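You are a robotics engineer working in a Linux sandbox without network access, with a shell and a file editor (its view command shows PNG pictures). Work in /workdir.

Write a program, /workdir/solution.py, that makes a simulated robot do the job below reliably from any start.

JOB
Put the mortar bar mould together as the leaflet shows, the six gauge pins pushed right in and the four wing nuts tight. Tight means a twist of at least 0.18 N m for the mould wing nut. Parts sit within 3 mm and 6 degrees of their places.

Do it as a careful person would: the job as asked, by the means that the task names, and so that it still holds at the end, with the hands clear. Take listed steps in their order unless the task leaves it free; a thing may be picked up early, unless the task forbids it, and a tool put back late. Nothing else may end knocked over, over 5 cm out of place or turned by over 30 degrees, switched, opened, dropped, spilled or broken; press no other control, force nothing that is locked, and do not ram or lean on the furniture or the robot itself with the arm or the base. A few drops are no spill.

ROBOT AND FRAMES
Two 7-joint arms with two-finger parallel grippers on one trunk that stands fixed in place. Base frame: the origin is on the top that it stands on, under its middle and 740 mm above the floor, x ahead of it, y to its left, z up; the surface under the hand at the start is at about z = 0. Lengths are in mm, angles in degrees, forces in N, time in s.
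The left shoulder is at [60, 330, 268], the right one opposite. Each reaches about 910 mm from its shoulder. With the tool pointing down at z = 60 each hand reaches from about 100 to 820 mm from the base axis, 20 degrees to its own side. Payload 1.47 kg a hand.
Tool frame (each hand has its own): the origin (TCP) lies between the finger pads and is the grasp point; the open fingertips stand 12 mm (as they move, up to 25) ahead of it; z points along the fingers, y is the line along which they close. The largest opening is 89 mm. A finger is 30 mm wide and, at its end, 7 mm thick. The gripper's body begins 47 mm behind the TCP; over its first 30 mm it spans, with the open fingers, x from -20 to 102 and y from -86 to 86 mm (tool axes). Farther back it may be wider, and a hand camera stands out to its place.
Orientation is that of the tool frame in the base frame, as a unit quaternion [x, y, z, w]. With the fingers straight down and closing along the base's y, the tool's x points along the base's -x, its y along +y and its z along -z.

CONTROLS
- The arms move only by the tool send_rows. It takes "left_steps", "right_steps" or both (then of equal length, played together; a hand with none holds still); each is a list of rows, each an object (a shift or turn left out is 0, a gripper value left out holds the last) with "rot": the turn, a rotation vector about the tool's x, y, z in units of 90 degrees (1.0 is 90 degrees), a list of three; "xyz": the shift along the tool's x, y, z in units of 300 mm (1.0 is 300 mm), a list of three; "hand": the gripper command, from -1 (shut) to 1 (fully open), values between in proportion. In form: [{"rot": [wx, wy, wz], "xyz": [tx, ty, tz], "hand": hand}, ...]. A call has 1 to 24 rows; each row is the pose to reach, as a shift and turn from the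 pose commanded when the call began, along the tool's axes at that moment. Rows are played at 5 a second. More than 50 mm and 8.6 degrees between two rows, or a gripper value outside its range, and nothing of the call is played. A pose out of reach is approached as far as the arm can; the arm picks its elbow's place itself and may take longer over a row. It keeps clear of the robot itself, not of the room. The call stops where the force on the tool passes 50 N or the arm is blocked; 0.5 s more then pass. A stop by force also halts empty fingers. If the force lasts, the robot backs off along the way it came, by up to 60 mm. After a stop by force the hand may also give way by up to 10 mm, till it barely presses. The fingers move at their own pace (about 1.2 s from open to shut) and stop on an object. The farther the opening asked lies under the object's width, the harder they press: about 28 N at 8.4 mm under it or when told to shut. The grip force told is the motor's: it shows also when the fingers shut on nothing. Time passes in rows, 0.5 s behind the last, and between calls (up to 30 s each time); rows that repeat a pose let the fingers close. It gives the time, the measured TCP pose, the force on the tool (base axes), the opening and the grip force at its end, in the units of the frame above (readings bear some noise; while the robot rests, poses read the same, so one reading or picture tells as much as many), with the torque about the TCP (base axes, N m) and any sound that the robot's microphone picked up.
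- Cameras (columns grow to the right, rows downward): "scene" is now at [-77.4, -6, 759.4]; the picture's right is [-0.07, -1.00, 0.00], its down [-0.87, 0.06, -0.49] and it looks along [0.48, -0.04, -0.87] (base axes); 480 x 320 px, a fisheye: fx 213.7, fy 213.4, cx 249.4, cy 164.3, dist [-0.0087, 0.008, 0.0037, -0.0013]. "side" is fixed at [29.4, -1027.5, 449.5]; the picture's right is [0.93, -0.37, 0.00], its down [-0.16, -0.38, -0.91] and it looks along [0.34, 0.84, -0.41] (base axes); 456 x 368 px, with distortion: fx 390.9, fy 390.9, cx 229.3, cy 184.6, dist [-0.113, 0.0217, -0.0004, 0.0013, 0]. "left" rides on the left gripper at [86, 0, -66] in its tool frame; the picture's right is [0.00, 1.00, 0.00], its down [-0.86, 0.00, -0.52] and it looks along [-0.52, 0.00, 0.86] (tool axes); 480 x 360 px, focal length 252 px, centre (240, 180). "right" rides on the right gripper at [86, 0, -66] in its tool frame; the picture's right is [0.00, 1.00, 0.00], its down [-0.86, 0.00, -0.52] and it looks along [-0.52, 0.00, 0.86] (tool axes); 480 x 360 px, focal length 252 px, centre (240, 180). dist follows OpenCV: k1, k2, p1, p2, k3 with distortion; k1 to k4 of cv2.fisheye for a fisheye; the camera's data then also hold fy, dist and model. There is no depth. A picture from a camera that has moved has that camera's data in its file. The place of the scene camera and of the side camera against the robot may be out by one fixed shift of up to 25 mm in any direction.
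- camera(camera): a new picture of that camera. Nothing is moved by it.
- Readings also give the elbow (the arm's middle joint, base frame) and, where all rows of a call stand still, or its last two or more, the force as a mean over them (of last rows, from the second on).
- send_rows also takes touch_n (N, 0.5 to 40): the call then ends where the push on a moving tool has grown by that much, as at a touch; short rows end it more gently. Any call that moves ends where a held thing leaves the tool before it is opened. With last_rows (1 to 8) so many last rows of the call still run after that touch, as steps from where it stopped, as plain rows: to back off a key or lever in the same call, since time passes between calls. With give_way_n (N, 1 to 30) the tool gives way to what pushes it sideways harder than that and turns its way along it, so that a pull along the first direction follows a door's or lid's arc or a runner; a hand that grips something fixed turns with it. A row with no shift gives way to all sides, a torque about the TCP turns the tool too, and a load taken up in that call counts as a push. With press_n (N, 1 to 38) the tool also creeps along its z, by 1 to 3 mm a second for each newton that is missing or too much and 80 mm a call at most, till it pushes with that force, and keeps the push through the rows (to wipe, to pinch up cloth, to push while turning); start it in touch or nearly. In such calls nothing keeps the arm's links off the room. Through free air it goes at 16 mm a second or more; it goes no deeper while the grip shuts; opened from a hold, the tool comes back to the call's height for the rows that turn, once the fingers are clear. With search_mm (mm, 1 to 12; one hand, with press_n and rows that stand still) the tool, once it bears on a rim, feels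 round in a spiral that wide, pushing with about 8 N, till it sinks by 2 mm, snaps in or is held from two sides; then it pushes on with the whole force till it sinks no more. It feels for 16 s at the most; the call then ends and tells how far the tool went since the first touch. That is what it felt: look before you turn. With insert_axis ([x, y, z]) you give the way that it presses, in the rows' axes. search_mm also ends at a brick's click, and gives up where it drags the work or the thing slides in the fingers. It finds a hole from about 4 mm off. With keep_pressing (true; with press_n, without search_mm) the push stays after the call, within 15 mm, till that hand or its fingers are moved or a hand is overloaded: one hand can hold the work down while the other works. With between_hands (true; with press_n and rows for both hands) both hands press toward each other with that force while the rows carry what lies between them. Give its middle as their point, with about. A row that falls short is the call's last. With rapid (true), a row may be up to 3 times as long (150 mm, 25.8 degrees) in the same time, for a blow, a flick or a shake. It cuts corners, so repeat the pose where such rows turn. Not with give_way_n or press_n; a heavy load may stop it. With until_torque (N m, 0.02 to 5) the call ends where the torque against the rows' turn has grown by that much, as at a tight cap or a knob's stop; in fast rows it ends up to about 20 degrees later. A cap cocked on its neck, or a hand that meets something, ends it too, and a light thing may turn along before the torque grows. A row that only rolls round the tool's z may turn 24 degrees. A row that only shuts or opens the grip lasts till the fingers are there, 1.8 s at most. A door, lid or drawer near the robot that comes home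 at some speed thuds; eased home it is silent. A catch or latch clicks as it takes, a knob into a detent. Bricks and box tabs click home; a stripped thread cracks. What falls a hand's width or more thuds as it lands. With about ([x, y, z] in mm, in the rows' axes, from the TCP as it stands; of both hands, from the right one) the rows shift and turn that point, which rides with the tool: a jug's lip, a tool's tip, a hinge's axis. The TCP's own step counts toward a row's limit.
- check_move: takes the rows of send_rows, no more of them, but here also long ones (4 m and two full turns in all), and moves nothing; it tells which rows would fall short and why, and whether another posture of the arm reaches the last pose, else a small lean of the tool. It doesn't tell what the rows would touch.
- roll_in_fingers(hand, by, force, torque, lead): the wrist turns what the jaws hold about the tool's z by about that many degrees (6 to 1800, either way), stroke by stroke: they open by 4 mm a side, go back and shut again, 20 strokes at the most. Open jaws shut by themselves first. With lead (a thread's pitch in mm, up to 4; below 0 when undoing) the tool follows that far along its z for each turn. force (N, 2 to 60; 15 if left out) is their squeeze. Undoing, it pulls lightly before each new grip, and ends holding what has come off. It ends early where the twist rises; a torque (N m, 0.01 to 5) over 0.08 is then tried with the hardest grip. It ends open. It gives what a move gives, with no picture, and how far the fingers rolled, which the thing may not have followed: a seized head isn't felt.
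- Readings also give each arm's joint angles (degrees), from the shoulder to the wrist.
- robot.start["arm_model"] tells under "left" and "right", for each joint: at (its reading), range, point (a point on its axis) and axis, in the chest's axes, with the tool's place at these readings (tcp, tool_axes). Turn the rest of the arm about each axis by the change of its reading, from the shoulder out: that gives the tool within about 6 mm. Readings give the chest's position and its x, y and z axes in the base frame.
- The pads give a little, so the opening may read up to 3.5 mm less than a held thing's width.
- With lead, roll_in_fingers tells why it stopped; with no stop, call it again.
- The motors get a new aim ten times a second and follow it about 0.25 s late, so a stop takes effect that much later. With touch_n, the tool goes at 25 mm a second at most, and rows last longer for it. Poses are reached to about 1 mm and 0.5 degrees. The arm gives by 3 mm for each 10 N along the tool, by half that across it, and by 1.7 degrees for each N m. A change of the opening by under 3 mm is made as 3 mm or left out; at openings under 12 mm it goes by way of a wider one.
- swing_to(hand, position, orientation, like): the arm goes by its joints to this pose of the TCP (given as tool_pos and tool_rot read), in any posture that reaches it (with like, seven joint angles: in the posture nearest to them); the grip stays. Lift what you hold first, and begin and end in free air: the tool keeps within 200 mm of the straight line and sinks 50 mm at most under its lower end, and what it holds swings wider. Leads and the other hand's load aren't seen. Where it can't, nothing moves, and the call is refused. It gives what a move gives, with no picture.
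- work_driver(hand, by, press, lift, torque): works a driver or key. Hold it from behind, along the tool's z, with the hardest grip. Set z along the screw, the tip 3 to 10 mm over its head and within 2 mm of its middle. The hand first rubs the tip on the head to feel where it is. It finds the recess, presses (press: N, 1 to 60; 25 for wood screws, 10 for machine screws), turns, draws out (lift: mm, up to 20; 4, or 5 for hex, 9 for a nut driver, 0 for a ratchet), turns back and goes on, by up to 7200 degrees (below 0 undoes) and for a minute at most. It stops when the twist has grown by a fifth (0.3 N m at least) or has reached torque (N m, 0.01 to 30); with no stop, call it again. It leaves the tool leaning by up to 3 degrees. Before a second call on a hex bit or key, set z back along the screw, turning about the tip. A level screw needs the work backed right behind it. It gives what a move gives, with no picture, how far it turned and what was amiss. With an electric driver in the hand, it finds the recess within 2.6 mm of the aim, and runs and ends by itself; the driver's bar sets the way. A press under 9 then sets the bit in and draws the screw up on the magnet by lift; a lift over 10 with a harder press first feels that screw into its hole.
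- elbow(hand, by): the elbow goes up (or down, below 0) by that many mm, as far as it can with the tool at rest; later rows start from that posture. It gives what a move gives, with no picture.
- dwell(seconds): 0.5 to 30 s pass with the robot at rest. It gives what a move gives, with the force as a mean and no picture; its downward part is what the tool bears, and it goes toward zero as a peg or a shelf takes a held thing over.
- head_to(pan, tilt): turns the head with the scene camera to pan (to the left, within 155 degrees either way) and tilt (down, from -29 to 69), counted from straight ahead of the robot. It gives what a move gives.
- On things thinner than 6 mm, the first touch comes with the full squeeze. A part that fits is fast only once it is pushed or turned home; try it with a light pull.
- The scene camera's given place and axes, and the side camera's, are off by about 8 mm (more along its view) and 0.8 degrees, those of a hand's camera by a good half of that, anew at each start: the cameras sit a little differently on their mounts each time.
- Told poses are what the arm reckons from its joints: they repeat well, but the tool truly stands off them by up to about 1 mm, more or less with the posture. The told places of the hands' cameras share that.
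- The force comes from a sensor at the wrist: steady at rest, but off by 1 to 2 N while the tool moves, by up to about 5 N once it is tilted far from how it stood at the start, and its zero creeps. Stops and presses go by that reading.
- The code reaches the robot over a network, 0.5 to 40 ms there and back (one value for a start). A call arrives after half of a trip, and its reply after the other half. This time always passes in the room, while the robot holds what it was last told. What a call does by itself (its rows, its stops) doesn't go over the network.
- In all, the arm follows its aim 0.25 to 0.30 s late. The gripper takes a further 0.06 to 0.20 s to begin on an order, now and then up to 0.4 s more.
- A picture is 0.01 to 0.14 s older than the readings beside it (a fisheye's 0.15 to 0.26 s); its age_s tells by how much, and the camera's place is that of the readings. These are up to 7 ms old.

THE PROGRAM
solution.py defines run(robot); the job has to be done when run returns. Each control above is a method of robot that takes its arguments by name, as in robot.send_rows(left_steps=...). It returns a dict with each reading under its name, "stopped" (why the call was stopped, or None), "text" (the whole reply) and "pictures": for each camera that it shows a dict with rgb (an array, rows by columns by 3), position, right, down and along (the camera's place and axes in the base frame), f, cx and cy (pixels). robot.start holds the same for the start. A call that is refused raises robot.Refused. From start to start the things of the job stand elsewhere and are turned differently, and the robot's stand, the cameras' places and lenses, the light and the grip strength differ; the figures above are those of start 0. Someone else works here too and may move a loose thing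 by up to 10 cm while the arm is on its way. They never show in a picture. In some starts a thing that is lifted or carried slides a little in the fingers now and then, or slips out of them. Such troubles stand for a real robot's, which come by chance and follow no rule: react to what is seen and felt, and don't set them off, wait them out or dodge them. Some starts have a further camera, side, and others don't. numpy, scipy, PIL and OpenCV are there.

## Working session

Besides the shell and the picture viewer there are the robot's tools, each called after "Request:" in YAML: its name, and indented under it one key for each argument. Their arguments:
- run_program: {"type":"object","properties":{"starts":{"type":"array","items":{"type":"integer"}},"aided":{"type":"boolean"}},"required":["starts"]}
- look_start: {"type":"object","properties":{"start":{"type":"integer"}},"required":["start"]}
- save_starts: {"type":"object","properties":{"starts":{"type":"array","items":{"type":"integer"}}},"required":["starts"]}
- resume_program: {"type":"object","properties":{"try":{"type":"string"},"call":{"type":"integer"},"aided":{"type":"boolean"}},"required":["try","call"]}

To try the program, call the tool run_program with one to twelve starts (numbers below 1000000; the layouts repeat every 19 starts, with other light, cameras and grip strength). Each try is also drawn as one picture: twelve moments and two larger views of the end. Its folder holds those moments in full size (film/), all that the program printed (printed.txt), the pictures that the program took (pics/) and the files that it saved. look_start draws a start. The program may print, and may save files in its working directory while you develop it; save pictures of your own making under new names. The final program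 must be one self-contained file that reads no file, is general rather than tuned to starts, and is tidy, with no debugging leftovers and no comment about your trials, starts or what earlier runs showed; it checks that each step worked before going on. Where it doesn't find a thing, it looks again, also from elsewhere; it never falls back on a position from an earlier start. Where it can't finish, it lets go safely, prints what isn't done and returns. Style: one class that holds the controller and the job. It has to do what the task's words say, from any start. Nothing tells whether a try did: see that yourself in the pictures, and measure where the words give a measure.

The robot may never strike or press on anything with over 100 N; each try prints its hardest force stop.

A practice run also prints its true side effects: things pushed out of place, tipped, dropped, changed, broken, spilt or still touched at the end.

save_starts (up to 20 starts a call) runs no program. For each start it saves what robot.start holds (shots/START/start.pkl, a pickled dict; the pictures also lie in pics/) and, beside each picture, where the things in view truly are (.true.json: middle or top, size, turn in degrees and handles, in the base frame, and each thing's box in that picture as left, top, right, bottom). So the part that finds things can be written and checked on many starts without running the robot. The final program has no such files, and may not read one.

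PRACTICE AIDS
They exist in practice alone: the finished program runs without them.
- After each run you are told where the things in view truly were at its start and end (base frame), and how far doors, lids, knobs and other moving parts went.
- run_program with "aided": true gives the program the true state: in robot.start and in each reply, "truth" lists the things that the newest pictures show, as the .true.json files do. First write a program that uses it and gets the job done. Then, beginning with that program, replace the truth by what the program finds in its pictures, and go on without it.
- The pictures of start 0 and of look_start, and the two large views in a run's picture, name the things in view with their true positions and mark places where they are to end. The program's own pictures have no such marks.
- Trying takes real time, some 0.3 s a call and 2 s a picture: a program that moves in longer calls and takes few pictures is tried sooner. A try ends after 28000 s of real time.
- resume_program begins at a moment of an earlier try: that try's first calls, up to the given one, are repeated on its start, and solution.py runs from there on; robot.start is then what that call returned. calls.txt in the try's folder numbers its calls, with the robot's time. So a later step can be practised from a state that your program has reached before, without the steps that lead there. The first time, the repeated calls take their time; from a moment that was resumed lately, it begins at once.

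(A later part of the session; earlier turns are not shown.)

Request:
run_program:
  starts: [0,1,3,10,16,12,5,9]
  aided: true

```text
start 0: the program ran to its end; ended at 1545 s after 858 calls; force stops 0; side effects: none; picture: runs/030_start0/film.png
truly, at the start (base frame, mm): mould base middle [313.0, -81.0, 33.0], turned 82.0 degrees; end plate middle [260.0, 227.0, 20.0], turned -12.0 degrees; gauge pin middle [326.0, 273.0, 7.0], turned -171.0 degrees; gauge pin middle [471.0, 72.0, 7.0], turned -44.0 degrees; gauge pin middle [408.0, 101.0, 7.0], turned -147.0 degrees; mould wall middle [123.0, 64.0, 20.0], turned 114.0 degrees; mould wall middle [579.0, 220.0, 20.0], turned 80.0 degrees; end plate middle [135.0, -508.0, 20.0], turned 166.0 degrees; gauge pin middle [295.0, -392.0, 7.0], turned 110.0 degrees; gauge pin middle [484.0, -285.0, 7.0], turned -114.0 degrees; gauge pin middle [476.0, -349.0, 7.0], turned 177.0 degrees; mould wall middle [325.0, -512.0, 20.0], turned 71.0 degrees; mould wall middle [258.0, -277.0, 20.0], turned -16.0 degrees; mould wing nut middle [478.0, -64.0, 6.0], turned -139.0 degrees; mould wing nut middle [421.0, 162.0, 11.0], turned -93.0 degrees; mould wing nut middle [489.0, -218.0, 6.0], turned 91.0 degrees
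truly, at the end (base frame, mm): mould base middle [313.0, -81.0, 33.0], turned 82.0 degrees; end plate middle [325.0, 3.0, 32.0], turned -98.0 degrees; gauge pin middle [276.0, 13.0, 32.0], turned -99.0 degrees; gauge pin middle [375.0, -1.0, 32.0], turned -99.0 degrees; gauge pin middle [251.0, -162.0, 32.0], turned 81.0 degrees; mould wall middle [238.0, -71.0, 32.0], turned 82.0 degrees; mould wall middle [288.0, -78.0, 32.0], turned 82.0 degrees; end plate middle [301.0, -166.0, 32.0], turned 82.0 degrees; gauge pin middle [301.0, -169.0, 32.0], turned 82.0 degrees; gauge pin middle [350.0, -176.0, 32.0], turned 83.0 degrees; gauge pin middle [326.0, 6.0, 32.0], turned -98.0 degrees; mould wall middle [337.0, -85.0, 32.0], turned -98.0 degrees; mould wall middle [387.0, -92.0, 32.0], turned -98.0 degrees; mould wing nut middle [211.0, -154.0, 63.0], turned 93.0 degrees; mould wing nut middle [415.0, -9.0, 63.0], turned -156.0 degrees; mould wing nut middle [391.0, -179.0, 63.0], turned -171.0 degrees
The mould is assembled and its nuts are tight.

start 1: the program ran to its end; ended at 1873 s after 1131 calls; force stops 0; side effects: none; picture: runs/030_start1/film.png
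truly, at the start (base frame, mm): mould base middle [453.0, 46.0, 33.0], turned 90.0 degrees; end plate middle [205.0, -205.0, 20.0], turned 92.0 degrees; gauge pin middle [285.0, -18.0, 7.0], turned -19.0 degrees; gauge pin middle [153.0, 52.0, 7.0], turned -8.0 degrees; gauge pin middle [246.0, 176.0, 7.0], turned 80.0 degrees; mould wall middle [206.0, -142.0, 20.0], turned 176.0 degrees; mould wall middle [93.0, 41.0, 20.0], turned 97.0 degrees; end plate middle [463.0, -189.0, 20.0], turned -92.0 degrees; gauge pin middle [642.0, -38.0, 7.0], turned 155.0 degrees; gauge pin middle [754.0, 103.0, 7.0], turned -179.0 degrees; gauge pin middle [599.0, 118.0, 7.0], turned 42.0 degrees; mould wall middle [753.0, -198.0, 20.0], turned -163.0 degrees; mould wall middle [868.0, -57.0, 20.0], turned 175.0 degrees; mould wing nut middle [324.0, 187.0, 6.0], turned -179.0 degrees; mould wing nut middle [251.0, 119.0, 6.0], turned 132.0 degrees; mould wing nut middle [672.0, 131.0, 11.0], turned -37.0 degrees
truly, at the end (base frame, mm): mould base middle [453.0, 46.0, 33.0], turned 90.0 degrees; end plate middle [453.0, 132.0, 32.0], turned -90.0 degrees; gauge pin middle [454.0, 134.0, 32.0], turned -91.0 degrees; gauge pin middle [503.0, 134.0, 32.0], turned -90.0 degrees; gauge pin middle [452.0, -42.0, 32.0], turned 90.0 degrees; mould wall middle [528.0, 46.0, 32.0], turned -90.0 degrees; mould wall middle [378.0, 47.0, 32.0], turned 90.0 degrees; end plate middle [452.0, -39.0, 32.0], turned 90.0 degrees; gauge pin middle [503.0, -42.0, 32.0], turned 90.0 degrees; gauge pin middle [403.0, -42.0, 32.0], turned 90.0 degrees; gauge pin middle [403.0, 135.0, 32.0], turned -90.0 degrees; mould wall middle [478.0, 46.0, 32.0], turned -90.0 degrees; mould wall middle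 [428.0, 46.0, 32.0], turned -90.0 degrees; mould wing nut middle [552.0, 100.0, 23.0], turned -146.0 degrees; mould wing nut middle [362.0, 133.0, 69.0], turned 90.0 degrees; mould wing nut middle [544.0, -40.0, 69.0], turned -77.0 degrees
Giving up: advance did not succeed
Not done: 1 x nut not fitted, 4 x nut not tight

start 3: the program ran to its end; ended at 1351 s after 764 calls; force stops 0; side effects: none; picture: runs/030_start3/film.png
truly, at the start (base frame, mm): mould base middle [346.0, -4.0, 33.0], turned -8.0 degrees; end plate middle [241.0, 177.0, 20.0], turned 70.0 degrees; gauge pin middle [404.0, 178.0, 7.0], turned 9.0 degrees; gauge pin middle [403.0, 228.0, 7.0], turned -125.0 degrees; gauge pin middle [511.0, 281.0, 7.0], turned -148.0 degrees; mould wall middle [279.0, 355.0, 20.0], turned 88.0 degrees; mould wall middle [465.0, 395.0, 20.0], turned -65.0 degrees; end plate middle [394.0, -178.0, 20.0], turned 82.0 degrees; gauge pin middle [369.0, -239.0, 7.0], turned -170.0 degrees; gauge pin middle [388.0, -324.0, 7.0], turned -147.0 degrees; gauge pin middle [471.0, -235.0, 7.0], turned 95.0 degrees; mould wall middle [227.0, -365.0, 20.0], turned 48.0 degrees; mould wall middle [115.0, -54.0, 20.0], turned 111.0 degrees; mould wing nut middle [512.0, 209.0, 6.0], turned 67.0 degrees; mould wing nut middle [518.0, 150.0, 6.0], turned 104.0 degrees; mould wing nut middle [520.0, 53.0, 6.0], turned 57.0 degrees
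truly, at the end (base frame, mm): mould base middle [346.0, -4.0, 33.0], turned -8.0 degrees; end plate middle [431.0, -16.0, 32.0], turned 172.0 degrees; gauge pin middle [259.0, 8.0, 32.0], turned -8.0 degrees; gauge pin middle [440.0, 33.0, 32.0], turned 173.0 degrees; gauge pin middle [252.0, -42.0, 32.0], turned -8.0 degrees; mould wall middle [349.0, 20.0, 32.0], turned 172.0 degrees; mould wall middle [356.0, 70.0, 32.0], turned -8.0 degrees; end plate middle [261.0, 7.0, 32.0], turned -8.0 degrees; gauge pin middle [426.0, -66.0, 32.0], turned 172.0 degrees; gauge pin middle [265.0, 56.0, 32.0], turned -7.0 degrees; gauge pin middle [433.0, -16.0, 32.0], turned 173.0 degrees; mould wall middle [336.0, -79.0, 32.0], turned -8.0 degrees; mould wall middle [343.0, -29.0, 32.0], turned 172.0 degrees; mould wing nut middle [273.0, 98.0, 63.0], turned -85.0 degrees; mould wing nut middle [248.0, -83.0, 63.0], turned 85.0 degrees; mould wing nut middle [444.0, 74.0, 63.0], turned 28.0 degrees
The mould is assembled and its nuts are tight.

start 10: the program ran to its end; ended at 1537 s after 702 calls; force stops 0; side effects: none; picture: runs/030_start10/film.png
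truly, at the start (base frame, mm): mould base middle [286.0, 255.0, 33.0], turned 7.0 degrees; end plate middle [202.0, 490.0, 20.0], turned -22.0 degrees; gauge pin middle [444.0, 374.0, 7.0], turned -139.0 degrees; gauge pin middle [362.0, 478.0, 7.0], turned 144.0 degrees; gauge pin middle [597.0, 435.0, 7.0], turned -157.0 degrees; mould wall middle [474.0, 621.0, 20.0], turned 49.0 degrees; mould wall middle [333.0, 622.0, 20.0], turned -92.0 degrees; end plate middle [377.0, 84.0, 20.0], turned -97.0 degrees; gauge pin middle [311.0, -35.0, 7.0], turned 90.0 degrees; gauge pin middle [387.0, -67.0, 7.0], turned 87.0 degrees; gauge pin middle [390.0, 8.0, 7.0], turned -28.0 degrees; mould wall middle [187.0, -137.0, 20.0], turned 82.0 degrees; mould wall middle [464.0, -213.0, 20.0], turned -58.0 degrees; mould wing nut middle [443.0, 247.0, 6.0], turned 144.0 degrees; mould wing nut middle [480.0, 323.0, 11.0], turned -36.0 degrees; mould wing nut middle [507.0, 123.0, 11.0], turned -97.0 degrees
truly, at the end (base frame, mm): mould base middle [286.0, 255.0, 33.0], turned 7.0 degrees; end plate middle [201.0, 245.0, 32.0], turned 7.0 degrees; gauge pin middle [367.0, 314.0, 32.0], turned -173.0 degrees; gauge pin middle [198.0, 245.0, 32.0], turned 7.0 degrees; gauge pin middle [361.0, -77.0, 7.0], turned 80.0 degrees; mould wall middle [289.0, 230.0, 32.0], turned 7.0 degrees; mould wall middle [283.0, 280.0, 32.0], turned -174.0 degrees; end plate middle [371.0, 265.0, 32.0], turned -173.0 degrees; gauge pin middle [373.0, 265.0, 32.0], turned -173.0 degrees; gauge pin middle [379.0, 216.0, 32.0], turned -173.0 degrees; gauge pin middle [204.0, 195.0, 32.0], turned 7.0 degrees; mould wall middle [277.0, 329.0, 32.0], turned -173.0 degrees; mould wall middle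 [295.0, 180.0, 32.0], turned 6.0 degrees; mould wing nut middle [443.0, 247.0, 6.0], turned 144.0 degrees; mould wing nut middle [480.0, 323.0, 11.0], turned -36.0 degrees; mould wing nut middle [507.0, 123.0, 11.0], turned -97.0 degrees
Giving up: advance did not succeed
Not done: 1 x pin not fitted, 4 x nut not fitted, pins not checked, 4 x nut not tight

start 16: the program ran to its end; ended at 1247 s after 726 calls; force stops 0; side effects: none; picture: runs/030_start16/film.png
truly, at the start (base frame, mm): mould base middle [379.0, -128.0, 33.0], turned 127.0 degrees; end plate middle [134.0, 104.0, 20.0], turned -136.0 degrees; gauge pin middle [290.0, 168.0, 7.0], turned -12.0 degrees; gauge pin middle [269.0, -8.0, 7.0], turned -74.0 degrees; gauge pin middle [261.0, 116.0, 7.0], turned -47.0 degrees; mould wall middle [169.0, -198.0, 20.0], turned 146.0 degrees; mould wall middle [77.0, 71.0, 20.0], turned 134.0 degrees; end plate middle [467.0, -314.0, 20.0], turned -13.0 degrees; gauge pin middle [576.0, -345.0, 7.0], turned -75.0 degrees; gauge pin middle [572.0, -408.0, 7.0], turned 135.0 degrees; gauge pin middle [676.0, -257.0, 7.0], turned 29.0 degrees; mould wall middle [469.0, -515.0, 20.0], turned -50.0 degrees; mould wall middle [680.0, -423.0, 20.0], turned -122.0 degrees; mould wing nut middle [320.0, 53.0, 11.0], turned -14.0 degrees; mould wing nut middle [403.0, 62.0, 11.0], turned -30.0 degrees; mould wing nut middle [578.0, -91.0, 6.0], turned -73.0 degrees
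truly, at the end (base frame, mm): mould base middle [379.0, -128.0, 33.0], turned 127.0 degrees; end plate middle [431.0, -196.0, 32.0], turned 127.0 degrees; gauge pin middle [367.0, -27.0, 32.0], turned -53.0 degrees; gauge pin middle [473.0, -168.0, 32.0], turned 128.0 degrees; gauge pin middle [327.0, -58.0, 32.0], turned -53.0 degrees; mould wall middle [320.0, -173.0, 32.0], turned 127.0 degrees; mould wall middle [360.0, -143.0, 32.0], turned 127.0 degrees; end plate middle [328.0, -60.0, 32.0], turned -53.0 degrees; gauge pin middle [287.0, -88.0, 32.0], turned -53.0 degrees; gauge pin middle [433.0, -198.0, 32.0], turned 128.0 degrees; gauge pin middle [392.0, -229.0, 32.0], turned 127.0 degrees; mould wall middle [399.0, -113.0, 32.0], turned -53.0 degrees; mould wall middle [439.0, -83.0, 32.0], turned -53.0 degrees; mould wing nut middle [400.0, -4.0, 69.0], turned -24.0 degrees; mould wing nut middle [504.0, -141.0, 63.0], turned -96.0 degrees; mould wing nut middle [359.0, -252.0, 69.0], turned -116.0 degrees
Giving up: advance did not succeed
recover did not succeed
park did not succeed
Not done: 4 x nut not tight

start 12: the program ran to its end; ended at 778 s after 461 calls; force stops 0; side effects: none; picture: runs/030_start12/film.png
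truly, at the start (base frame, mm): mould base middle [322.0, 200.0, 33.0], turned 117.0 degrees; end plate middle [343.0, 422.0, 20.0], turned -138.0 degrees; gauge pin middle [535.0, 326.0, 7.0], turned 48.0 degrees; gauge pin middle [601.0, 430.0, 7.0], turned 127.0 degrees; gauge pin middle [643.0, 341.0, 7.0], turned 126.0 degrees; mould wall middle [494.0, 454.0, 20.0], turned -98.0 degrees; mould wall middle [510.0, 248.0, 20.0], turned 127.0 degrees; end plate middle [180.0, 51.0, 20.0], turned 44.0 degrees; gauge pin middle [159.0, -94.0, 7.0], turned 50.0 degrees; mould wall middle [-61.0, 171.0, 20.0], turned 162.0 degrees; mould wall middle [82.0, -130.0, 20.0], turned 131.0 degrees; mould wing nut middle [526.0, 154.0, 11.0], turned -128.0 degrees; mould wing nut middle [728.0, 197.0, 6.0], turned -157.0 degrees; mould wing nut middle [388.0, 34.0, 6.0], turned -127.0 degrees; mould wing nut middle [333.0, -27.0, 6.0], turned -71.0 degrees; mould leaflet middle [522.0, -70.0, 133.0], turned -137.0 degrees
truly, at the end (base frame, mm): mould base middle [322.0, 200.0, 33.0], turned 117.0 degrees; end plate middle [284.0, 276.0, 32.0], turned -63.0 degrees; gauge pin middle [317.0, 99.0, 32.0], turned 117.0 degrees; gauge pin middle [362.0, 121.0, 32.0], turned 117.0 degrees; gauge pin middle [406.0, 144.0, 32.0], turned 117.0 degrees; mould wall middle [345.0, 211.0, 32.0], turned 116.0 degrees; mould wall middle [389.0, 233.0, 32.0], turned 116.0 degrees; end plate middle [360.0, 123.0, 32.0], turned 117.0 degrees; gauge pin middle [105.0, 54.0, 7.0], turned 119.0 degrees; gauge pin middle [327.0, 301.0, 32.0], turned -64.0 degrees; gauge pin middle [283.0, 278.0, 32.0], turned -63.0 degrees; mould wall middle [255.0, 166.0, 32.0], turned 116.0 degrees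; mould wall middle [300.0, 189.0, 32.0], turned 116.0 degrees; mould wing nut middle [526.0, 154.0, 11.0], turned -128.0 degrees; mould wing nut middle [728.0, 197.0, 6.0], turned -157.0 degrees; mould wing nut middle [388.0, 34.0, 6.0], turned -127.0 degrees
Giving up: advance did not succeed
Not done: 1 x pin not fitted, 4 x nut not fitted, pins not checked, 4 x nut not tight

start 5: the program ran to its end; ended at 1394 s after 808 calls; force stops 0; side effects: none; picture: runs/030_start5/film.png
truly, at the start (base frame, mm): mould base middle [287.0, 239.0, 33.0], turned -161.0 degrees; end plate middle [572.0, 330.0, 20.0], turned 38.0 degrees; gauge pin middle [642.0, 391.0, 7.0], turned -132.0 degrees; gauge pin middle [719.0, 341.0, 7.0], turned 148.0 degrees; gauge pin middle [649.0, 214.0, 7.0], turned -150.0 degrees; mould wall middle [378.0, 489.0, 20.0], turned 140.0 degrees; mould wall middle [522.0, 547.0, 20.0], turned -120.0 degrees; end plate middle [401.0, 101.0, 20.0], turned -54.0 degrees; gauge pin middle [183.0, 19.0, 7.0], turned 65.0 degrees; gauge pin middle [213.0, -57.0, 7.0], turned 39.0 degrees; mould wall middle [120.0, 136.0, 20.0], turned 121.0 degrees; mould wall middle [75.0, -167.0, 20.0], turned 164.0 degrees; mould wing nut middle [455.0, 71.0, 6.0], turned 54.0 degrees; mould wing nut middle [517.0, 205.0, 6.0], turned -70.0 degrees; mould wing nut middle [281.0, -23.0, 6.0], turned 131.0 degrees; mould wing nut middle [264.0, -72.0, 6.0], turned 178.0 degrees
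truly, at the end (base frame, mm): mould base middle [287.0, 239.0, 33.0], turned -161.0 degrees; end plate middle [368.0, 266.0, 32.0], turned -161.0 degrees; gauge pin middle [371.0, 267.0, 32.0], turned -161.0 degrees; gauge pin middle [355.0, 314.0, 32.0], turned -161.0 degrees; gauge pin middle [188.0, 258.0, 32.0], turned 19.0 degrees; mould wall middle [263.0, 310.0, 32.0], turned -161.0 degrees; mould wall middle [279.0, 262.0, 32.0], turned -161.0 degrees; end plate middle [206.0, 211.0, 32.0], turned 19.0 degrees; gauge pin middle [220.0, 163.0, 32.0], turned 20.0 degrees; gauge pin middle [204.0, 211.0, 32.0], turned 19.0 degrees; mould wall middle [312.0, 168.0, 32.0], turned 19.0 degrees; mould wall middle [296.0, 215.0, 32.0], turned 19.0 degrees; mould wing nut middle [176.0, 297.0, 69.0], turned -41.0 degrees; mould wing nut middle [339.0, 353.0, 63.0], turned -37.0 degrees; mould wing nut middle [236.0, 125.0, 63.0], turned 137.0 degrees; mould wing nut middle [398.0, 181.0, 69.0], turned 169.0 degrees
Giving up: advance did not succeed
Not done: 2 x nut not tight

start 9: the program ran to its end; ended at 2249 s after 1382 calls; force stops 0; side effects: none; picture: runs/030_start9/film.png
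truly, at the start (base frame, mm): mould base middle [465.0, -18.0, 33.0], turned -179.0 degrees; end plate middle [643.0, 115.0, 20.0], turned -175.0 degrees; gauge pin middle [653.0, -109.0, 7.0], turned 167.0 degrees; gauge pin middle [704.0, -23.0, 7.0], turned -33.0 degrees; gauge pin middle [752.0, -169.0, 7.0], turned 14.0 degrees; mould wall middle [794.0, 207.0, 20.0], turned 108.0 degrees; mould wall middle [861.0, 18.0, 20.0], turned 169.0 degrees; end plate middle [290.0, 17.0, 20.0], turned 170.0 degrees; gauge pin middle [166.0, -153.0, 7.0], turned -1.0 degrees; gauge pin middle [316.0, -139.0, 7.0], turned 17.0 degrees; mould wall middle [225.0, 224.0, 20.0], turned 100.0 degrees; mould wall middle [100.0, -16.0, 20.0], turned 75.0 degrees; mould wing nut middle [480.0, -175.0, 6.0], turned 29.0 degrees; mould wing nut middle [684.0, -196.0, 11.0], turned -157.0 degrees; mould wing nut middle [334.0, -188.0, 6.0], turned 100.0 degrees; mould wing nut middle [240.0, -185.0, 6.0], turned -43.0 degrees
truly, at the end (base frame, mm): mould base middle [464.0, -19.0, 33.0], turned -180.0 degrees; end plate middle [378.0, -20.0, 32.0], turned 0.0 degrees; gauge pin middle [551.0, 32.0, 32.0], turned -180.0 degrees; gauge pin middle [375.0, 30.0, 32.0], turned -2.0 degrees; gauge pin middle [552.0, -68.0, 32.0], turned -180.0 degrees; mould wall middle [464.0, -94.0, 32.0], turned 1.0 degrees; mould wall middle [464.0, -44.0, 32.0], turned -179.0 degrees; end plate middle [549.0, -18.0, 32.0], turned -180.0 degrees; gauge pin middle [552.0, -19.0, 32.0], turned -179.0 degrees; gauge pin middle [374.0, -70.0, 32.0], turned 1.0 degrees; gauge pin middle [374.0, -20.0, 32.0], turned 0.0 degrees; mould wall middle [463.0, 56.0, 32.0], turned -179.0 degrees;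 mould wall middle [463.0, 6.0, 32.0], turned 1.0 degrees; mould wing nut middle [460.0, -78.0, 18.0], turned -179.0 degrees; mould wing nut middle [549.0, 73.0, 69.0], turned -133.0 degrees; mould wing nut middle [377.0, 72.0, 69.0], turned 30.0 degrees
Giving up: advance did not succeed
Not done: 1 x nut not fitted, 4 x nut not tight
```

```bash
cd /workdir/runs; for s in 0 1 3 10 16 12 5 9; do echo "== $s"; grep -E "MISHAP|REFUSED|ASIDE|DRAG" 030_start$s/trace.txt | sed -E 's/\[[0-9]+ t=.*//' | cut -c1-170 | uniq -c | head -30; tail -1 030_start$s/trace.txt | cut -c1-100; done
```

```text
== 0
      1    # MISHAP Mishap('the wall did not go in') ['fit_next', 'deliver', 'lower_bar']
      1    # ASIDE pin False 1 
      2    # ASIDE lying nut False 1 
   # end [858 t=1545.1 real=2597]
== 1
      2    # MISHAP Mishap('swing stopped (left hand): the arm was blocked (forearm on something outside); the commanded pose is now the measured one') ['travel']
      1    # MISHAP Mishap('swing stopped (left hand): the arm was blocked; the commanded pose is now the measured one') ['travel']
      1 204 swing_to REFUSED it found no way there; nothing moved [  23.   35.    0.  103. -111.  -44.   60.] [453.  67. 122.]
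      1 206 swing_to REFUSED it found no way there; nothing moved [  23.   35.    0.  103. -111.  -44.   60.] [453.  67. 122.]
      1    # DRAG wall 
      1    # ASIDE pin False 1 
      1 410 swing_to REFUSED it found no way there; nothing moved [ 78.   3.   1. 132. -41.  61. 131.] [251. -46. 147.]
      1    # ASIDE pin False 1 
      1 430 swing_to REFUSED it found no way there; nothing moved [  65.   -4.    0.  138.    8.   61. -142.] [184.   5. 129.]
      1    # ASIDE pin False 1 
      1    # ASIDE lying nut False 1 
      1    # MISHAP Mishap('the nut did not go onto its stud') ['fit_next', 'deliver', 'start_nut']
      1    # ASIDE lying nut True 2 
      1    # MISHAP Mishap('the nut slipped out of the fingers') ['fit_next', 'deliver', 'set_aside', 'set_aside', 'travel', 'check_load']
   # end [1131 t=1872.5 real=2627]
== 3
      1 506 send_rows REFUSED row 1 steps farther than a row can; nothing moved [] []
      1    # MISHAP Refused('row 1 steps farther than a row can; nothing moved') ['tighten', 'roll', 'play', 'call', 'call', '_answer']
   # end [764 t=1351.4 real=2265]
== 10
      1    # ASIDE plate False 1 
     17    # ASIDE pin False 1 
   # end [702 t=1536.7 real=2779]
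== 16
      1    # DRAG wall 
      1    # ASIDE lying nut False 1 
      1    # MISHAP Mishap('the nut did not go onto its stud') ['fit_next', 'deliver', 'start_nut']
      1    # ASIDE lying nut True 2 
      1    # MISHAP Mishap('the nut binds before it is down') ['tighten']
      1    # MISHAP Mishap('the base is not where it was') ['tighten', 'sight_mould']
      2    # MISHAP Mishap('the base is not to be seen') []
      1    # MISHAP Mishap('the base is not where it was') ['tighten', 'sight_mould']
     17    # MISHAP Mishap('the base is not to be seen') []
   # end [726 t=1247.2 real=2060]
== 12
   # end [461 t=778.1 real=1307]
== 5
      1    # MISHAP Mishap('the wall did not go in') ['fit_next', 'deliver', 'lower_bar']
      2    # ASIDE pin False 1 
      3    # MISHAP Mishap('a move was cut short: out of reach') ['fit_next', 'deliver', 'start_nut', 'feel_in', 'line_up', 'move']
      1    # ASIDE lying nut False 4 
      1 679 send_rows REFUSED row 1 steps farther than a row can; nothing moved [] []
      1    # MISHAP Refused('row 1 steps farther than a row can; nothing moved') ['tighten', 'roll', 'play', 'call', 'call', '_answer']
     16    # MISHAP Mishap('no room to turn the nut') ['tighten', 'plan_turning']
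   # end [808 t=1394.4 real=2384]
== 9
      1 216 swing_to REFUSED it found no way there; nothing moved [ 64.  39.   0.  96. 114. -44. -66.] [487. -67. 124.]
      1    # DRAG wall 
      3    # MISHAP Mishap('the wall did not go in') ['fit_next', 'deliver', 'lower_bar']
      1    # ASIDE wall False 4 
      1    # ASIDE pin False 1 
      1    # MISHAP Mishap('the pin slipped out of the fingers') ['fit_next', 'deliver', 'travel', 'check_load']
      1    # MISHAP Mishap('the pin is not where it was') ['fit_next', 'pick_up', 'pick_up', 'grasp', 'locate']
      1    # MISHAP Mishap('the nut did not go onto its stud') ['fit_next', 'deliver', 'start_nut']
      1    # ASIDE lying nut True 2 
      1    # ASIDE lying nut False 1 
      1    # MISHAP Mishap('the nut slipped out of the fingers') ['fit_next', 'deliver', 'set_aside', 'set_aside', 'glide', 'play', 'check_load']
      1    # MISHAP Mishap('the nut slipped out of the fingers') ['fit_next', 'deliver', 'travel', 'check_load']
   # end [1382 t=2248.5 real=3568]
```

```bash
cd /workdir/runs && cat ../dev/tr.sh; grep -n -B4 -A3 "blocked" 030_start1/trace.txt | cut -c1-260 | head -50
```

```text
#!/bin/bash
# tr.sh run from to : compact trace
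awk -v a=${2:-0} -v b=${3:-99999} '/^[0-9]/{n=$1} n>=a&&n<=b' /workdir/runs/$1/trace.txt | sed -E "s/ q \[[^]]*\]//; s/send_rows //; s/camera (left|right) //; s/\{\} //; s/, /,/g; s/'//g; s/ +/ /g" | cut -c1-${W:-170}
1:1 swing_to left 0 {} t 1.7 [432.4, 262.8, 484.4] F [-0.2, 0.4, 0.0] T [-0.06, -0.03, 0.0] w 88.8 0.1 q [53, -18, -37, 89, -1, 102, -126] stopped (left hand): the arm was blocked (forearm on something outside); the commanded pos ['the left forearm leant on so
2:   # MISHAP Mishap('swing stopped (left hand): the arm was blocked (forearm on something outside); the commanded pose is now the measured one') ['travel']
3:2 swing_to left 0 {} t 2.7 [438.3, 272.2, 495.7] F [0.1, -0.1, 0.3] T [0.02, 0.01, 0.0] w 88.8 0.1 q [55, -17, -40, 86, -1, 104, -124] stopped (left hand): the arm was blocked (forearm on something outside); the commanded pos ['the left forearm leant on some
4:   # MISHAP Mishap('swing stopped (left hand): the arm was blocked (forearm on something outside); the commanded pose is now the measured one') ['travel']
5:3 swing_to left 0 {} t 3.7 [443.3, 280.2, 506.2] F [-0.1, -0.1, 0.0] T [0.02, -0.01, 0.01] w 88.8 0.0 q [57, -16, -43, 82, -1, 105, -121] stopped (left hand): the arm was blocked; the commanded pose is now the measured one ['the left forearm leant on somethi
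6:   # MISHAP Mishap('swing stopped (left hand): the arm was blocked; the commanded pose is now the measured one') ['travel']
7-4 swing_to left 0 {} t 5.3 [406.9, 329.9, 665.3] F [0.0, 0.4, -0.1] T [-0.06, -0.02, -0.03] w 88.8 0.0 q [75, 0, -75, 38, 0, 125, -90]  ['the left forearm leant on something, up to 6 N', 'hardest press of base, trunk or arm so far: 32 N']
8-5 swing_to right 0 {} t 8.6 [407.3, -330.0, 664.5] F [0.1, 0.2, -0.1] T [-0.02, -0.01, -0.02] w 88.8 0.0 q [62, -1, -60, 39, -2, 124, -89]  ['hardest press of base, trunk or arm so far: 32 N']
9-6 head_to right 0 {} t 9.9 [407.3, -330.2, 664.7] F [0.0, 0.0, 0.0] T [0.0, -0.01, -0.01] w 88.8 0.2 q [62, -1, -60, 39, -2, 125, -90]  ['hardest press of base, trunk or arm so far: 32 N']
```

```bash
cd /workdir/runs && grep -E "PICK|STEP|MISHAP|ASIDE|load nut" 030_start1/trace.txt | sed -n '/STEP inspect/,$p' | cut -c1-200; echo; grep -E "PICK|STEP|MISHAP|ASIDE|load nut" 030_start9/trace.txt | sed -n '/STEP inspect/,$p' | cut -c1-200
```

```text
   # STEP inspect_pins (0,) True 812.6
   # STEP inspect_pins (1,) True 815.8
   # PICK left nut [673. 132.  11.] 0 30 True 1.1
   # load nut 0.64 134  [-1.  -0.2 -0.  -0.3  0.2  0.2] err[0.3 0.6 0.8] yaw-0.1 tilt0
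   # load nut 0.76 134  [ 0.1 -0.1 -0.  -0.1 -0.7  0.2] err[ 0.4  0.3 -0. ] yaw-0.4 tilt0
   # STEP fit_next ('nut',) True 858.3
   # PICK left lying nut [765. 167.   6.] -12 50 True 1.4
   # load nut 0.70 154  [ 0.2  0.   0.   0.  -0.4 -0.5] err[221.  206.4  35.6] yaw-63.9 tilt0
   # load nut 0.64 153  [ 0.2 -0.  -0.   0.2 -0.9 -0.9] err[-180.9    2.    99.4] yaw31.9 tilt0
   # STEP fit_next ('nut',) True 896.8
   # PICK right lying nut [252. 119.   6.] -24 50 True 2.0
   # load nut 0.76 154  [ 0.5  0.1  0.  -0.3 -0.9  0.5] err[1.4 0.4 0.5] yaw-1.4 tilt90
   # load nut 0.80 153  [ 0.1 -0.  -0.   0.1 -0.7  0.2] err[ 0.2 -1.  -0.1] yaw-0.5 tilt2
   # STEP fit_next ('nut',) True 934.7
   # PICK right lying nut [324. 186.   6.] 12 50 False 22.2
   # load nut 0.77 140  [1.  0.1 0.  0.  0.3 0.5] err[0.5 0.  0.7] yaw-0.4 tilt90
   # ASIDE lying nut False 1 [558 t=948.2 real=1504]
   # load nut 0.67 140  [ 0.  -0.  -0.   0.   1.5 -0.1] err[ 0.7 -0.1 -0. ] yaw-0.2 tilt90
   # STEP fit_next ('nut',) False 967.0
   # PICK right lying nut [200.   0.   6.] -35 50 True 3.7
   # load nut 0.73 163  [ 0.5 -0.2 -0.   0.1 -1.4  1.3] err[ 1.7 -0.1 -0.1] yaw-2.9 tilt90
   # load nut 0.80 162  [ 0.  -0.2 -0.   0.  -0.   0.3] err[-0.  -0.7 -0. ] yaw-14.7 tilt3
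   # MISHAP Mishap('the nut did not go onto its stud') ['fit_next', 'deliver', 'start_nut']
   # ASIDE lying nut True 2 [620 t=1107.3 real=1868]
   # MISHAP Mishap('the nut slipped out of the fingers') ['fit_next', 'deliver', 'set_aside', 'set_aside', 'travel', 'check_load']
   # STEP fit_next ('nut',) False 1193.4
   # STEP fit_next ('nut',) False 1249.8
   # STEP fit_next ('nut',) False 1300.1
   # STEP fit_next ('nut',) False 1353.7
   # STEP fit_next ('nut',) False 1411.4
   # STEP fit_next ('nut',) False 1471.6
   # STEP fit_next ('nut',) False 1526.2
   # STEP fit_next ('nut',) False 1586.7
   # STEP fit_next ('nut',) False 1636.2
   # STEP fit_next ('nut',) False 1689.3
   # STEP fit_next ('nut',) False 1747.0
   # STEP fit_next ('nut',) False 1807.8
   # STEP fit_next ('nut',) False 1868.5

   # STEP inspect_pins (0,) True 1179.0
   # STEP inspect_pins (1,) True 1182.0
   # PICK right nut [ 685. -196.   11.] 0 30 True 1.4
   # load nut 0.67 118  [-0.1  0.1  0.   0.2 -0.1  0.5] err[-0.  -0.9  0.3] yaw-1.0 tilt0
   # load nut 0.53 116  [ 0.   0.1 -0.   0.3  0.1 -1.3] err[-0.4 -0.5 -0.3] yaw0.5 tilt0
   # STEP fit_next ('nut',) True 1217.2
   # PICK right lying nut [ 335. -188.    6.] -24 50 True 2.4
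   # load nut 0.71 153  [-0.2 -0.1  0.   0.3 -0.4 -0. ] err[-0.1  0.1 -0.4] yaw0.3 tilt90
   # load nut 0.64 153  [ 0.4 -0.  -0.  -0.1 -1.4  0.9] err[ 0.   0.1 -0.4] yaw-0.4 tilt1
   # STEP fit_next ('nut',) True 1252.0
   # PICK left lying nut [ 241. -184.    6.] -12 50 True 2.5
   # load nut 0.63 158  [-0.4  0.1 -0.  -0.4 -1.3  4.6] err[-238.8   -8.5   99.2] yaw-72.5 tilt90
   # load nut 0.59 165  [ 0.4 -0.  -0.  -0.1 -1.2 -0.2] err[-102.3   64.6  162.5] yaw75.9 tilt90
   # MISHAP Mishap('the nut did not go onto its stud') ['fit_next', 'deliver', 'start_nut']
   # ASIDE lying nut True 2 [769 t=1354.5 real=2736]
   # load nut 0.76 157 ASTRAY [-0.4  0.  -0.  -0.2 -0.1 -0.  -3.8] same err[-136.9 -113.5   36.7] yaw-10.2 tilt0
   # STEP fit_next ('nut',) False 1372.6
   # PICK left lying nut [240. -40.   6.] 0 50 True 1.6
   # load nut 0.68 167  [-0.8 -0.4 -0.   0.   0.1  1.6] err[-138.7 -110.6   35.5] yaw-7.7 tilt0
   # load nut 0.59 163  [ 0.4 -0.1 -0.   0.  -0.7 -0.4] err[-101.1   64.1  162.3] yaw76.1 tilt90
   # STEP fit_next ('nut',) True 1408.0
   # PICK left lying nut [ 480. -175.    6.] 0 50 False 22.4
   # load nut 0.82 138  [-0.1  0.2 -0.   0.4 -1.  -0.7] err[ 1.3 -1.1 -0.1] yaw-0.4 tilt90
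   # ASIDE lying nut False 1 [809 t=1422.6 real=2821]
   # load nut 0.76 137  [ 0.   0.1  0.   0.3  0.3 -0.6] err[ 1.6  0.8 -0.2] yaw0.4 tilt91
   # MISHAP Mishap('the nut slipped out of the fingers') ['fit_next', 'deliver', 'set_aside', 'set_aside', 'glide', 'play', 'check_load']
   # PICK right lying nut [246. -43.   6.] -35 50 True 4.5
   # load nut 0.87 158  [ 0.1 -0.2 -0.   0.3 -0.8 -0.4] err[0.2 0.5 0.3] yaw1.1 tilt90
   # MISHAP Mishap('the nut slipped out of the fingers') ['fit_next', 'deliver', 'travel', 'check_load']
   # STEP fit_next ('nut',) False 1544.2
   # STEP fit_next ('nut',) False 1595.8
   # STEP fit_next ('nut',) False 1643.7
   # STEP fit_next ('nut',) False 1701.8
   # STEP fit_next ('nut',) False 1758.8
   # STEP fit_next ('nut',) False 1810.0
   # STEP fit_next ('nut',) False 1863.8
   # STEP fit_next ('nut',) False 1920.1
   # STEP fit_next ('nut',) False 1972.5
   # STEP fit_next ('nut',) False 2028.3
   # STEP fit_next ('nut',) False 2080.4
   # STEP fit_next ('nut',) False 2132.7
   # STEP fit_next ('nut',) False 2189.5
   # STEP fit_next ('nut',) False 2244.4
```

```bash
cd /workdir/dev && W=200 ./tr.sh 030_start1 574 624; head -4 ../runs/030_start1/trace.txt | cut -c200-600
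```

```text
574 right 1 t 981.9 [207.0,1.1,28.7] F [0.0,1.1,0.9] T [-0.02,-0.01,0.04] w 35.5 28.1 [hardest press of base,trunk or arm so far: 32 N]
575 right 7 t 983.8 [206.6,-0.1,128.5] F [0.2,0.1,-0.2] T [-0.02,0.02,0.02] w 35.5 28.2 [hardest press of base,trunk or arm so far: 32 N]
576 v129 [fit_next,pick_up,pick_up]
 # load nut 0.73 163 [ 0.5 -0.2 -0. 0.1 -1.4 1.3] err[ 1.7 -0.1 -0.1] yaw-2.9 tilt90
577 swing_to right 0 t 986.0 [382.1,101.4,174.8] F [-0.4,0.3,0.1] T [0.0,-0.06,0.01] w 35.5 27.5 [hardest press of base,trunk or arm so far: 32 N]
578 swing_to right 0 t 987.5 [524.7,143.3,174.7] F [-1.0,0.6,0.0] T [0.0,-0.12,-0.01] w 35.5 27.4 [hardest press of base,trunk or arm so far: 32 N]
579 v130 [advance,fit_next,deliver]
 # load nut 0.80 162 [ 0. -0.2 -0. 0. -0. 0.3] err[-0. -0.7 -0. ] yaw-14.7 tilt3
 # mould 0.73 353 [ 0.78 0.39 0.12 -0.69 -0.1 0.52 0.05 0.14 0.46 -0.1 ] err[ -0.6 0.6 -33.7] yaw-0.2 tilt0
580 right 8 t 989.9 [524.6,143.0,85.6] F [-0.6,0.5,-0.2] T [-0.01,-0.09,-0.04] w 35.5 28.3 [hardest press of base,trunk or arm so far: 32 N]
581 right 3 t 991.0 [524.2,144.6,83.9] F [-0.6,0.4,0.0] T [0.02,-0.08,-0.02] w 35.5 27.1 [hardest press of base,trunk or arm so far: 32 N]
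582 right 24 {touch_n: 8} t 996.4 [524.4,144.8,78.7] F [-0.9,-0.5,0.1] T [0.0,-0.08,-0.05] w 35.5 27.8 [hardest press of base,trunk or arm so far: 32 N]
583 right 24 {touch_n: 6} t 1000.7 [524.8,144.6,77.1] F [-1.1,-0.5,3.8] T [-0.11,-0.09,-0.07] w 35.5 28.1 stopped in row 19 (right hand): the force on the tool changed by as much as was asked; the [ha
584 right 24 {touch_n: 6} t 1001.7 [524.8,144.7,77.1] F [-4.4,-3.3,5.0] T [-0.19,-0.09,-0.17] w 35.5 27.8 stopped in row 3 (right hand): the force on the tool changed by as much as was asked; the [har
585 right 24 {touch_n: 6} t 1002.8 [524.6,144.8,77.0] F [-0.9,-0.1,1.5] T [-0.05,-0.08,-0.04] w 35.5 28.4 stopped in row 3 (right hand): the force on the tool changed by as much as was asked; the [har
586 right 24 {touch_n: 6} t 1007.0 [524.6,144.9,76.9] F [-0.7,0.5,3.6] T [-0.08,-0.01,-0.08] w 35.5 27.7 stopped in row 18 (right hand): the force on the tool changed by as much as was asked; the [har
587 right 24 t 1012.3 [524.5,145.8,81.6] F [-0.5,0.5,-0.1] T [0.0,-0.08,-0.03] w 35.5 28.1 [hardest press of base,trunk or arm so far: 32 N]
588 right 1 t 1013.1 [525.2,145.5,84.1] F [-0.5,0.5,0.1] T [0.01,-0.06,-0.04] w 35.5 28.0 [hardest press of base,trunk or arm so far: 32 N]
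589 right 3 t 1014.2 [525.0,145.4,83.7] F [-0.6,0.4,0.1] T [0.02,-0.06,-0.02] w 35.5 27.5 [hardest press of base,trunk or arm so far: 32 N]
590 right 24 {touch_n: 8} t 1019.6 [524.6,144.7,78.9] F [-0.8,-0.8,0.1] T [-0.06,-0.06,-0.14] w 35.5 27.5 [hardest press of base,trunk or arm so far: 32 N]
591 right 24 {touch_n: 6} t 1022.3 [524.6,144.6,77.2] F [-1.6,-2.2,1.1] T [-0.06,-0.05,-0.12] w 35.5 27.3 stopped in row 11 (right hand): the force on the tool changed by as much as was asked; the [ha
592 right 24 {touch_n: 6} t 1025.2 [524.6,144.7,77.1] F [-0.4,-0.2,0.7] T [-0.02,-0.04,-0.06] w 35.5 27.7 stopped in row 12 (right hand): the force on the tool changed by as much as was asked; the [ha
593 right 24 {touch_n: 6} t 1028.2 [524.6,144.7,77.0] F [-1.1,0.6,3.5] T [-0.1,-0.08,-0.05] w 35.5 27.4 stopped in row 12 (right hand): the force on the tool changed by as much as was asked; the [hard
594 right 24 {touch_n: 6} t 1029.5 [524.7,144.8,76.9] F [-1.1,0.4,3.9] T [-0.11,-0.04,-0.07] w 35.5 27.9 stopped in row 4 (right hand): the force on the tool changed by as much as was asked; the [hard
595 right 24 t 1034.8 [524.4,145.3,83.0] F [-0.5,0.7,0.1] T [0.0,-0.06,-0.05] w 35.5 27.6 [hardest press of base,trunk or arm so far: 32 N]
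596 right 1 t 1035.6 [524.2,143.8,84.9] F [-0.3,0.8,-0.1] T [-0.01,-0.06,-0.08] w 35.5 28.5 [hardest press of base,trunk or arm so far: 32 N]
597 right 3 t 1036.8 [524.4,142.8,82.8] F [-0.6,0.7,-0.2] T [-0.02,-0.1,-0.05] w 35.5 27.7 [hardest press of base,trunk or arm so far: 32 N]
598 right 24 {touch_n: 8} t 1042.1 [524.1,143.2,78.4] F [-0.1,1.7,0.2] T [-0.01,-0.09,-0.03] w 35.5 27.5 [hardest press of base,trunk or arm so far: 32 N]
599 right 24 {touch_n: 6} t 1046.5 [524.0,143.7,77.2] F [-0.8,1.7,3.2] T [-0.1,-0.12,-0.05] w 35.5 27.8 stopped in row 19 (right hand): the force on the tool changed by as much as was asked; the [hard
600 right 24 {touch_n: 6} t 1047.8 [524.5,144.2,77.2] F [-1.1,1.4,3.4] T [-0.08,-0.05,-0.08] w 35.5 27.5 stopped in row 3 (right hand): the force on the tool changed by as much as was asked; the [hard
601 right 24 {touch_n: 6} t 1048.8 [524.5,144.2,77.1] F [-1.3,0.8,2.0] T [-0.06,-0.05,-0.08] w 35.5 27.7 stopped in row 3 (right hand): the force on the tool changed by as much as was asked; the [hard
602 right 24 {touch_n: 6} t 1053.0 [525.3,144.5,77.0] F [-1.5,-0.3,3.1] T [-0.1,-0.05,-0.07] w 35.5 27.5 stopped in row 18 (right hand): the force on the tool changed by as much as was asked; the [har
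603 right 24 t 1058.3 [524.7,144.7,82.8] F [-0.4,0.5,-0.1] T [0.0,-0.07,-0.04] w 35.5 28.5 [hardest press of base,trunk or arm so far: 32 N]
604 right 1 t 1059.1 [524.5,143.3,84.5] F [-0.6,0.7,0.2] T [0.0,-0.05,-0.06] w 35.5 27.6 [hardest press of base,trunk or arm so far: 32 N]
605 right 3 t 1060.2 [526.0,143.8,82.9] F [-0.6,0.7,-0.1] T [-0.01,-0.08,-0.05] w 35.5 27.7 [hardest press of base,trunk or arm so far: 32 N]
606 right 24 {touch_n: 8} t 1065.6 [525.5,144.1,78.1] F [-0.3,0.7,-0.2] T [-0.02,-0.06,-0.07] w 35.2 28.3 [hardest press of base,trunk or arm so far: 32 N]
607 right 24 {touch_n: 6} t 1069.9 [525.9,143.8,77.3] F [-1.0,0.4,2.9] T [-0.07,-0.05,-0.06] w 35.2 27.5 stopped in row 19 (right hand): the force on the tool changed by as much as was asked; the [har
608 right 24 {touch_n: 6} t 1070.9 [525.8,143.8,77.4] F [-1.3,0.2,2.9] T [-0.08,-0.06,-0.06] w 35.2 28.0 stopped in row 2 (right hand): the force on the tool changed by as much as was asked; the [hard
609 right 24 {touch_n: 6} t 1075.0 [525.7,144.0,77.4] F [-0.9,0.6,1.6] T [-0.04,-0.03,-0.1] w 35.2 27.9 stopped in row 18 (right hand): the force on the tool changed by as much as was asked; the [hard
610 right 24 {touch_n: 6} t 1078.2 [525.8,143.9,77.2] F [-1.0,0.4,3.7] T [-0.07,-0.01,-0.09] w 35.2 28.1 stopped in row 13 (right hand): the force on the tool changed by as much as was asked; the [har
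611 right 24 t 1083.5 [526.3,143.6,82.5] F [-0.7,0.8,-0.1] T [-0.02,-0.09,-0.07] w 35.2 27.6 [hardest press of base,trunk or arm so far: 32 N]
612 right 1 t 1084.3 [523.3,144.6,84.4] F [-0.6,0.8,-0.1] T [-0.03,-0.08,-0.07] w 35.2 27.9 [hardest press of base,trunk or arm so far: 32 N]
613 right 3 t 1085.5 [524.0,144.8,83.6] F [-0.4,0.9,0.0] T [-0.02,-0.06,-0.09] w 35.2 27.8 [hardest press of base,trunk or arm so far: 32 N]
614 right 24 {touch_n: 8} t 1090.8 [524.2,144.0,78.5] F [0.0,0.1,-0.1] T [-0.04,-0.08,-0.09] w 35.2 27.7 [hardest press of base,trunk or arm so far: 32 N]
615 right 24 {touch_n: 6} t 1095.2 [524.3,144.6,77.4] F [-0.1,1.5,3.0] T [-0.08,-0.08,-0.07] w 35.2 27.4 stopped in row 20 (right hand): the force on the tool changed by as much as was asked; the [har
616 right 24 {touch_n: 6} t 1096.2 [524.4,144.5,77.4] F [-1.2,0.5,2.2] T [-0.07,-0.01,-0.1] w 35.2 27.6 stopped in row 2 (right hand): the force on the tool changed by as much as was asked; the [harde
617 right 24 {touch_n: 6} t 1098.8 [525.0,144.0,77.2] F [-1.5,0.0,3.0] T [-0.09,-0.05,-0.07] w 35.2 27.7 stopped in row 10 (right hand): the force on the tool changed by as much as was asked; the [har
618 right 24 {touch_n: 6} t 1100.0 [525.1,144.2,77.1] F [-1.5,-0.2,3.0] T [-0.1,-0.06,-0.07] w 35.2 27.5 stopped in row 3 (right hand): the force on the tool changed by as much as was asked; the [hard
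619 right 24 t 1105.3 [526.1,145.0,82.0] F [-0.6,0.5,-0.3] T [-0.02,-0.11,-0.03] w 35.2 28.1 [hardest press of base,trunk or arm so far: 32 N]
 # MISHAP Mishap(the nut did not go onto its stud) [fit_next,deliver,start_nut]
620 right 7 {touch_n: 20} t 1107.3 [525.8,144.2,114.4] F [-0.5,0.8,-0.1] T [-0.03,-0.07,-0.07] w 35.2 28.1 [hardest press of base,trunk or arm so far: 32 N]
 # ASIDE lying nut True 2 [620 t=1107.3 real=1868]
621 swing_to right 0 t 1113.0 [526.6,144.0,114.5] F [-0.7,1.2,-0.4] T [-0.09,-0.19,-0.07] w 0.0 21.0 stopped (right hand): the held thing left the tool; the commanded pose is now the measured [hardest
 # MISHAP Mishap(the nut slipped out of the fingers) [fit_next,deliver,set_aside,set_aside,travel,check_load]
622 right 1 t 1116.6 [526.2,144.5,114.3] F [-0.8,0.6,0.1] T [-0.01,-0.1,-0.03] w 88.5 0.1 [hardest press of base,trunk or arm so far: 32 N]
623 swing_to right 0 t 1118.5 [488.9,200.5,277.7] F [-0.2,0.5,0.0] T [-0.05,-0.06,-0.03] w 88.5 0.0 [hardest press of base,trunk or arm so far: 32 N]
624 swing_to right 0 t 1120.9 [501.2,126.3,248.4] F [-0.1,0.6,0.4] T [-0.09,-0.03,-0.03] w 88.5 0.0 [hardest press of base,trunk or arm so far: 32 N]
 outside); the commanded pos ['the left forearm leant on something, up to 42 N', 'hardest press of base, trunk or arm so far: 32 N']

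utside); the commanded pos ['the left forearm leant on something, up to 44 N', 'hardest press of base, trunk or arm so far: 32 N']
```

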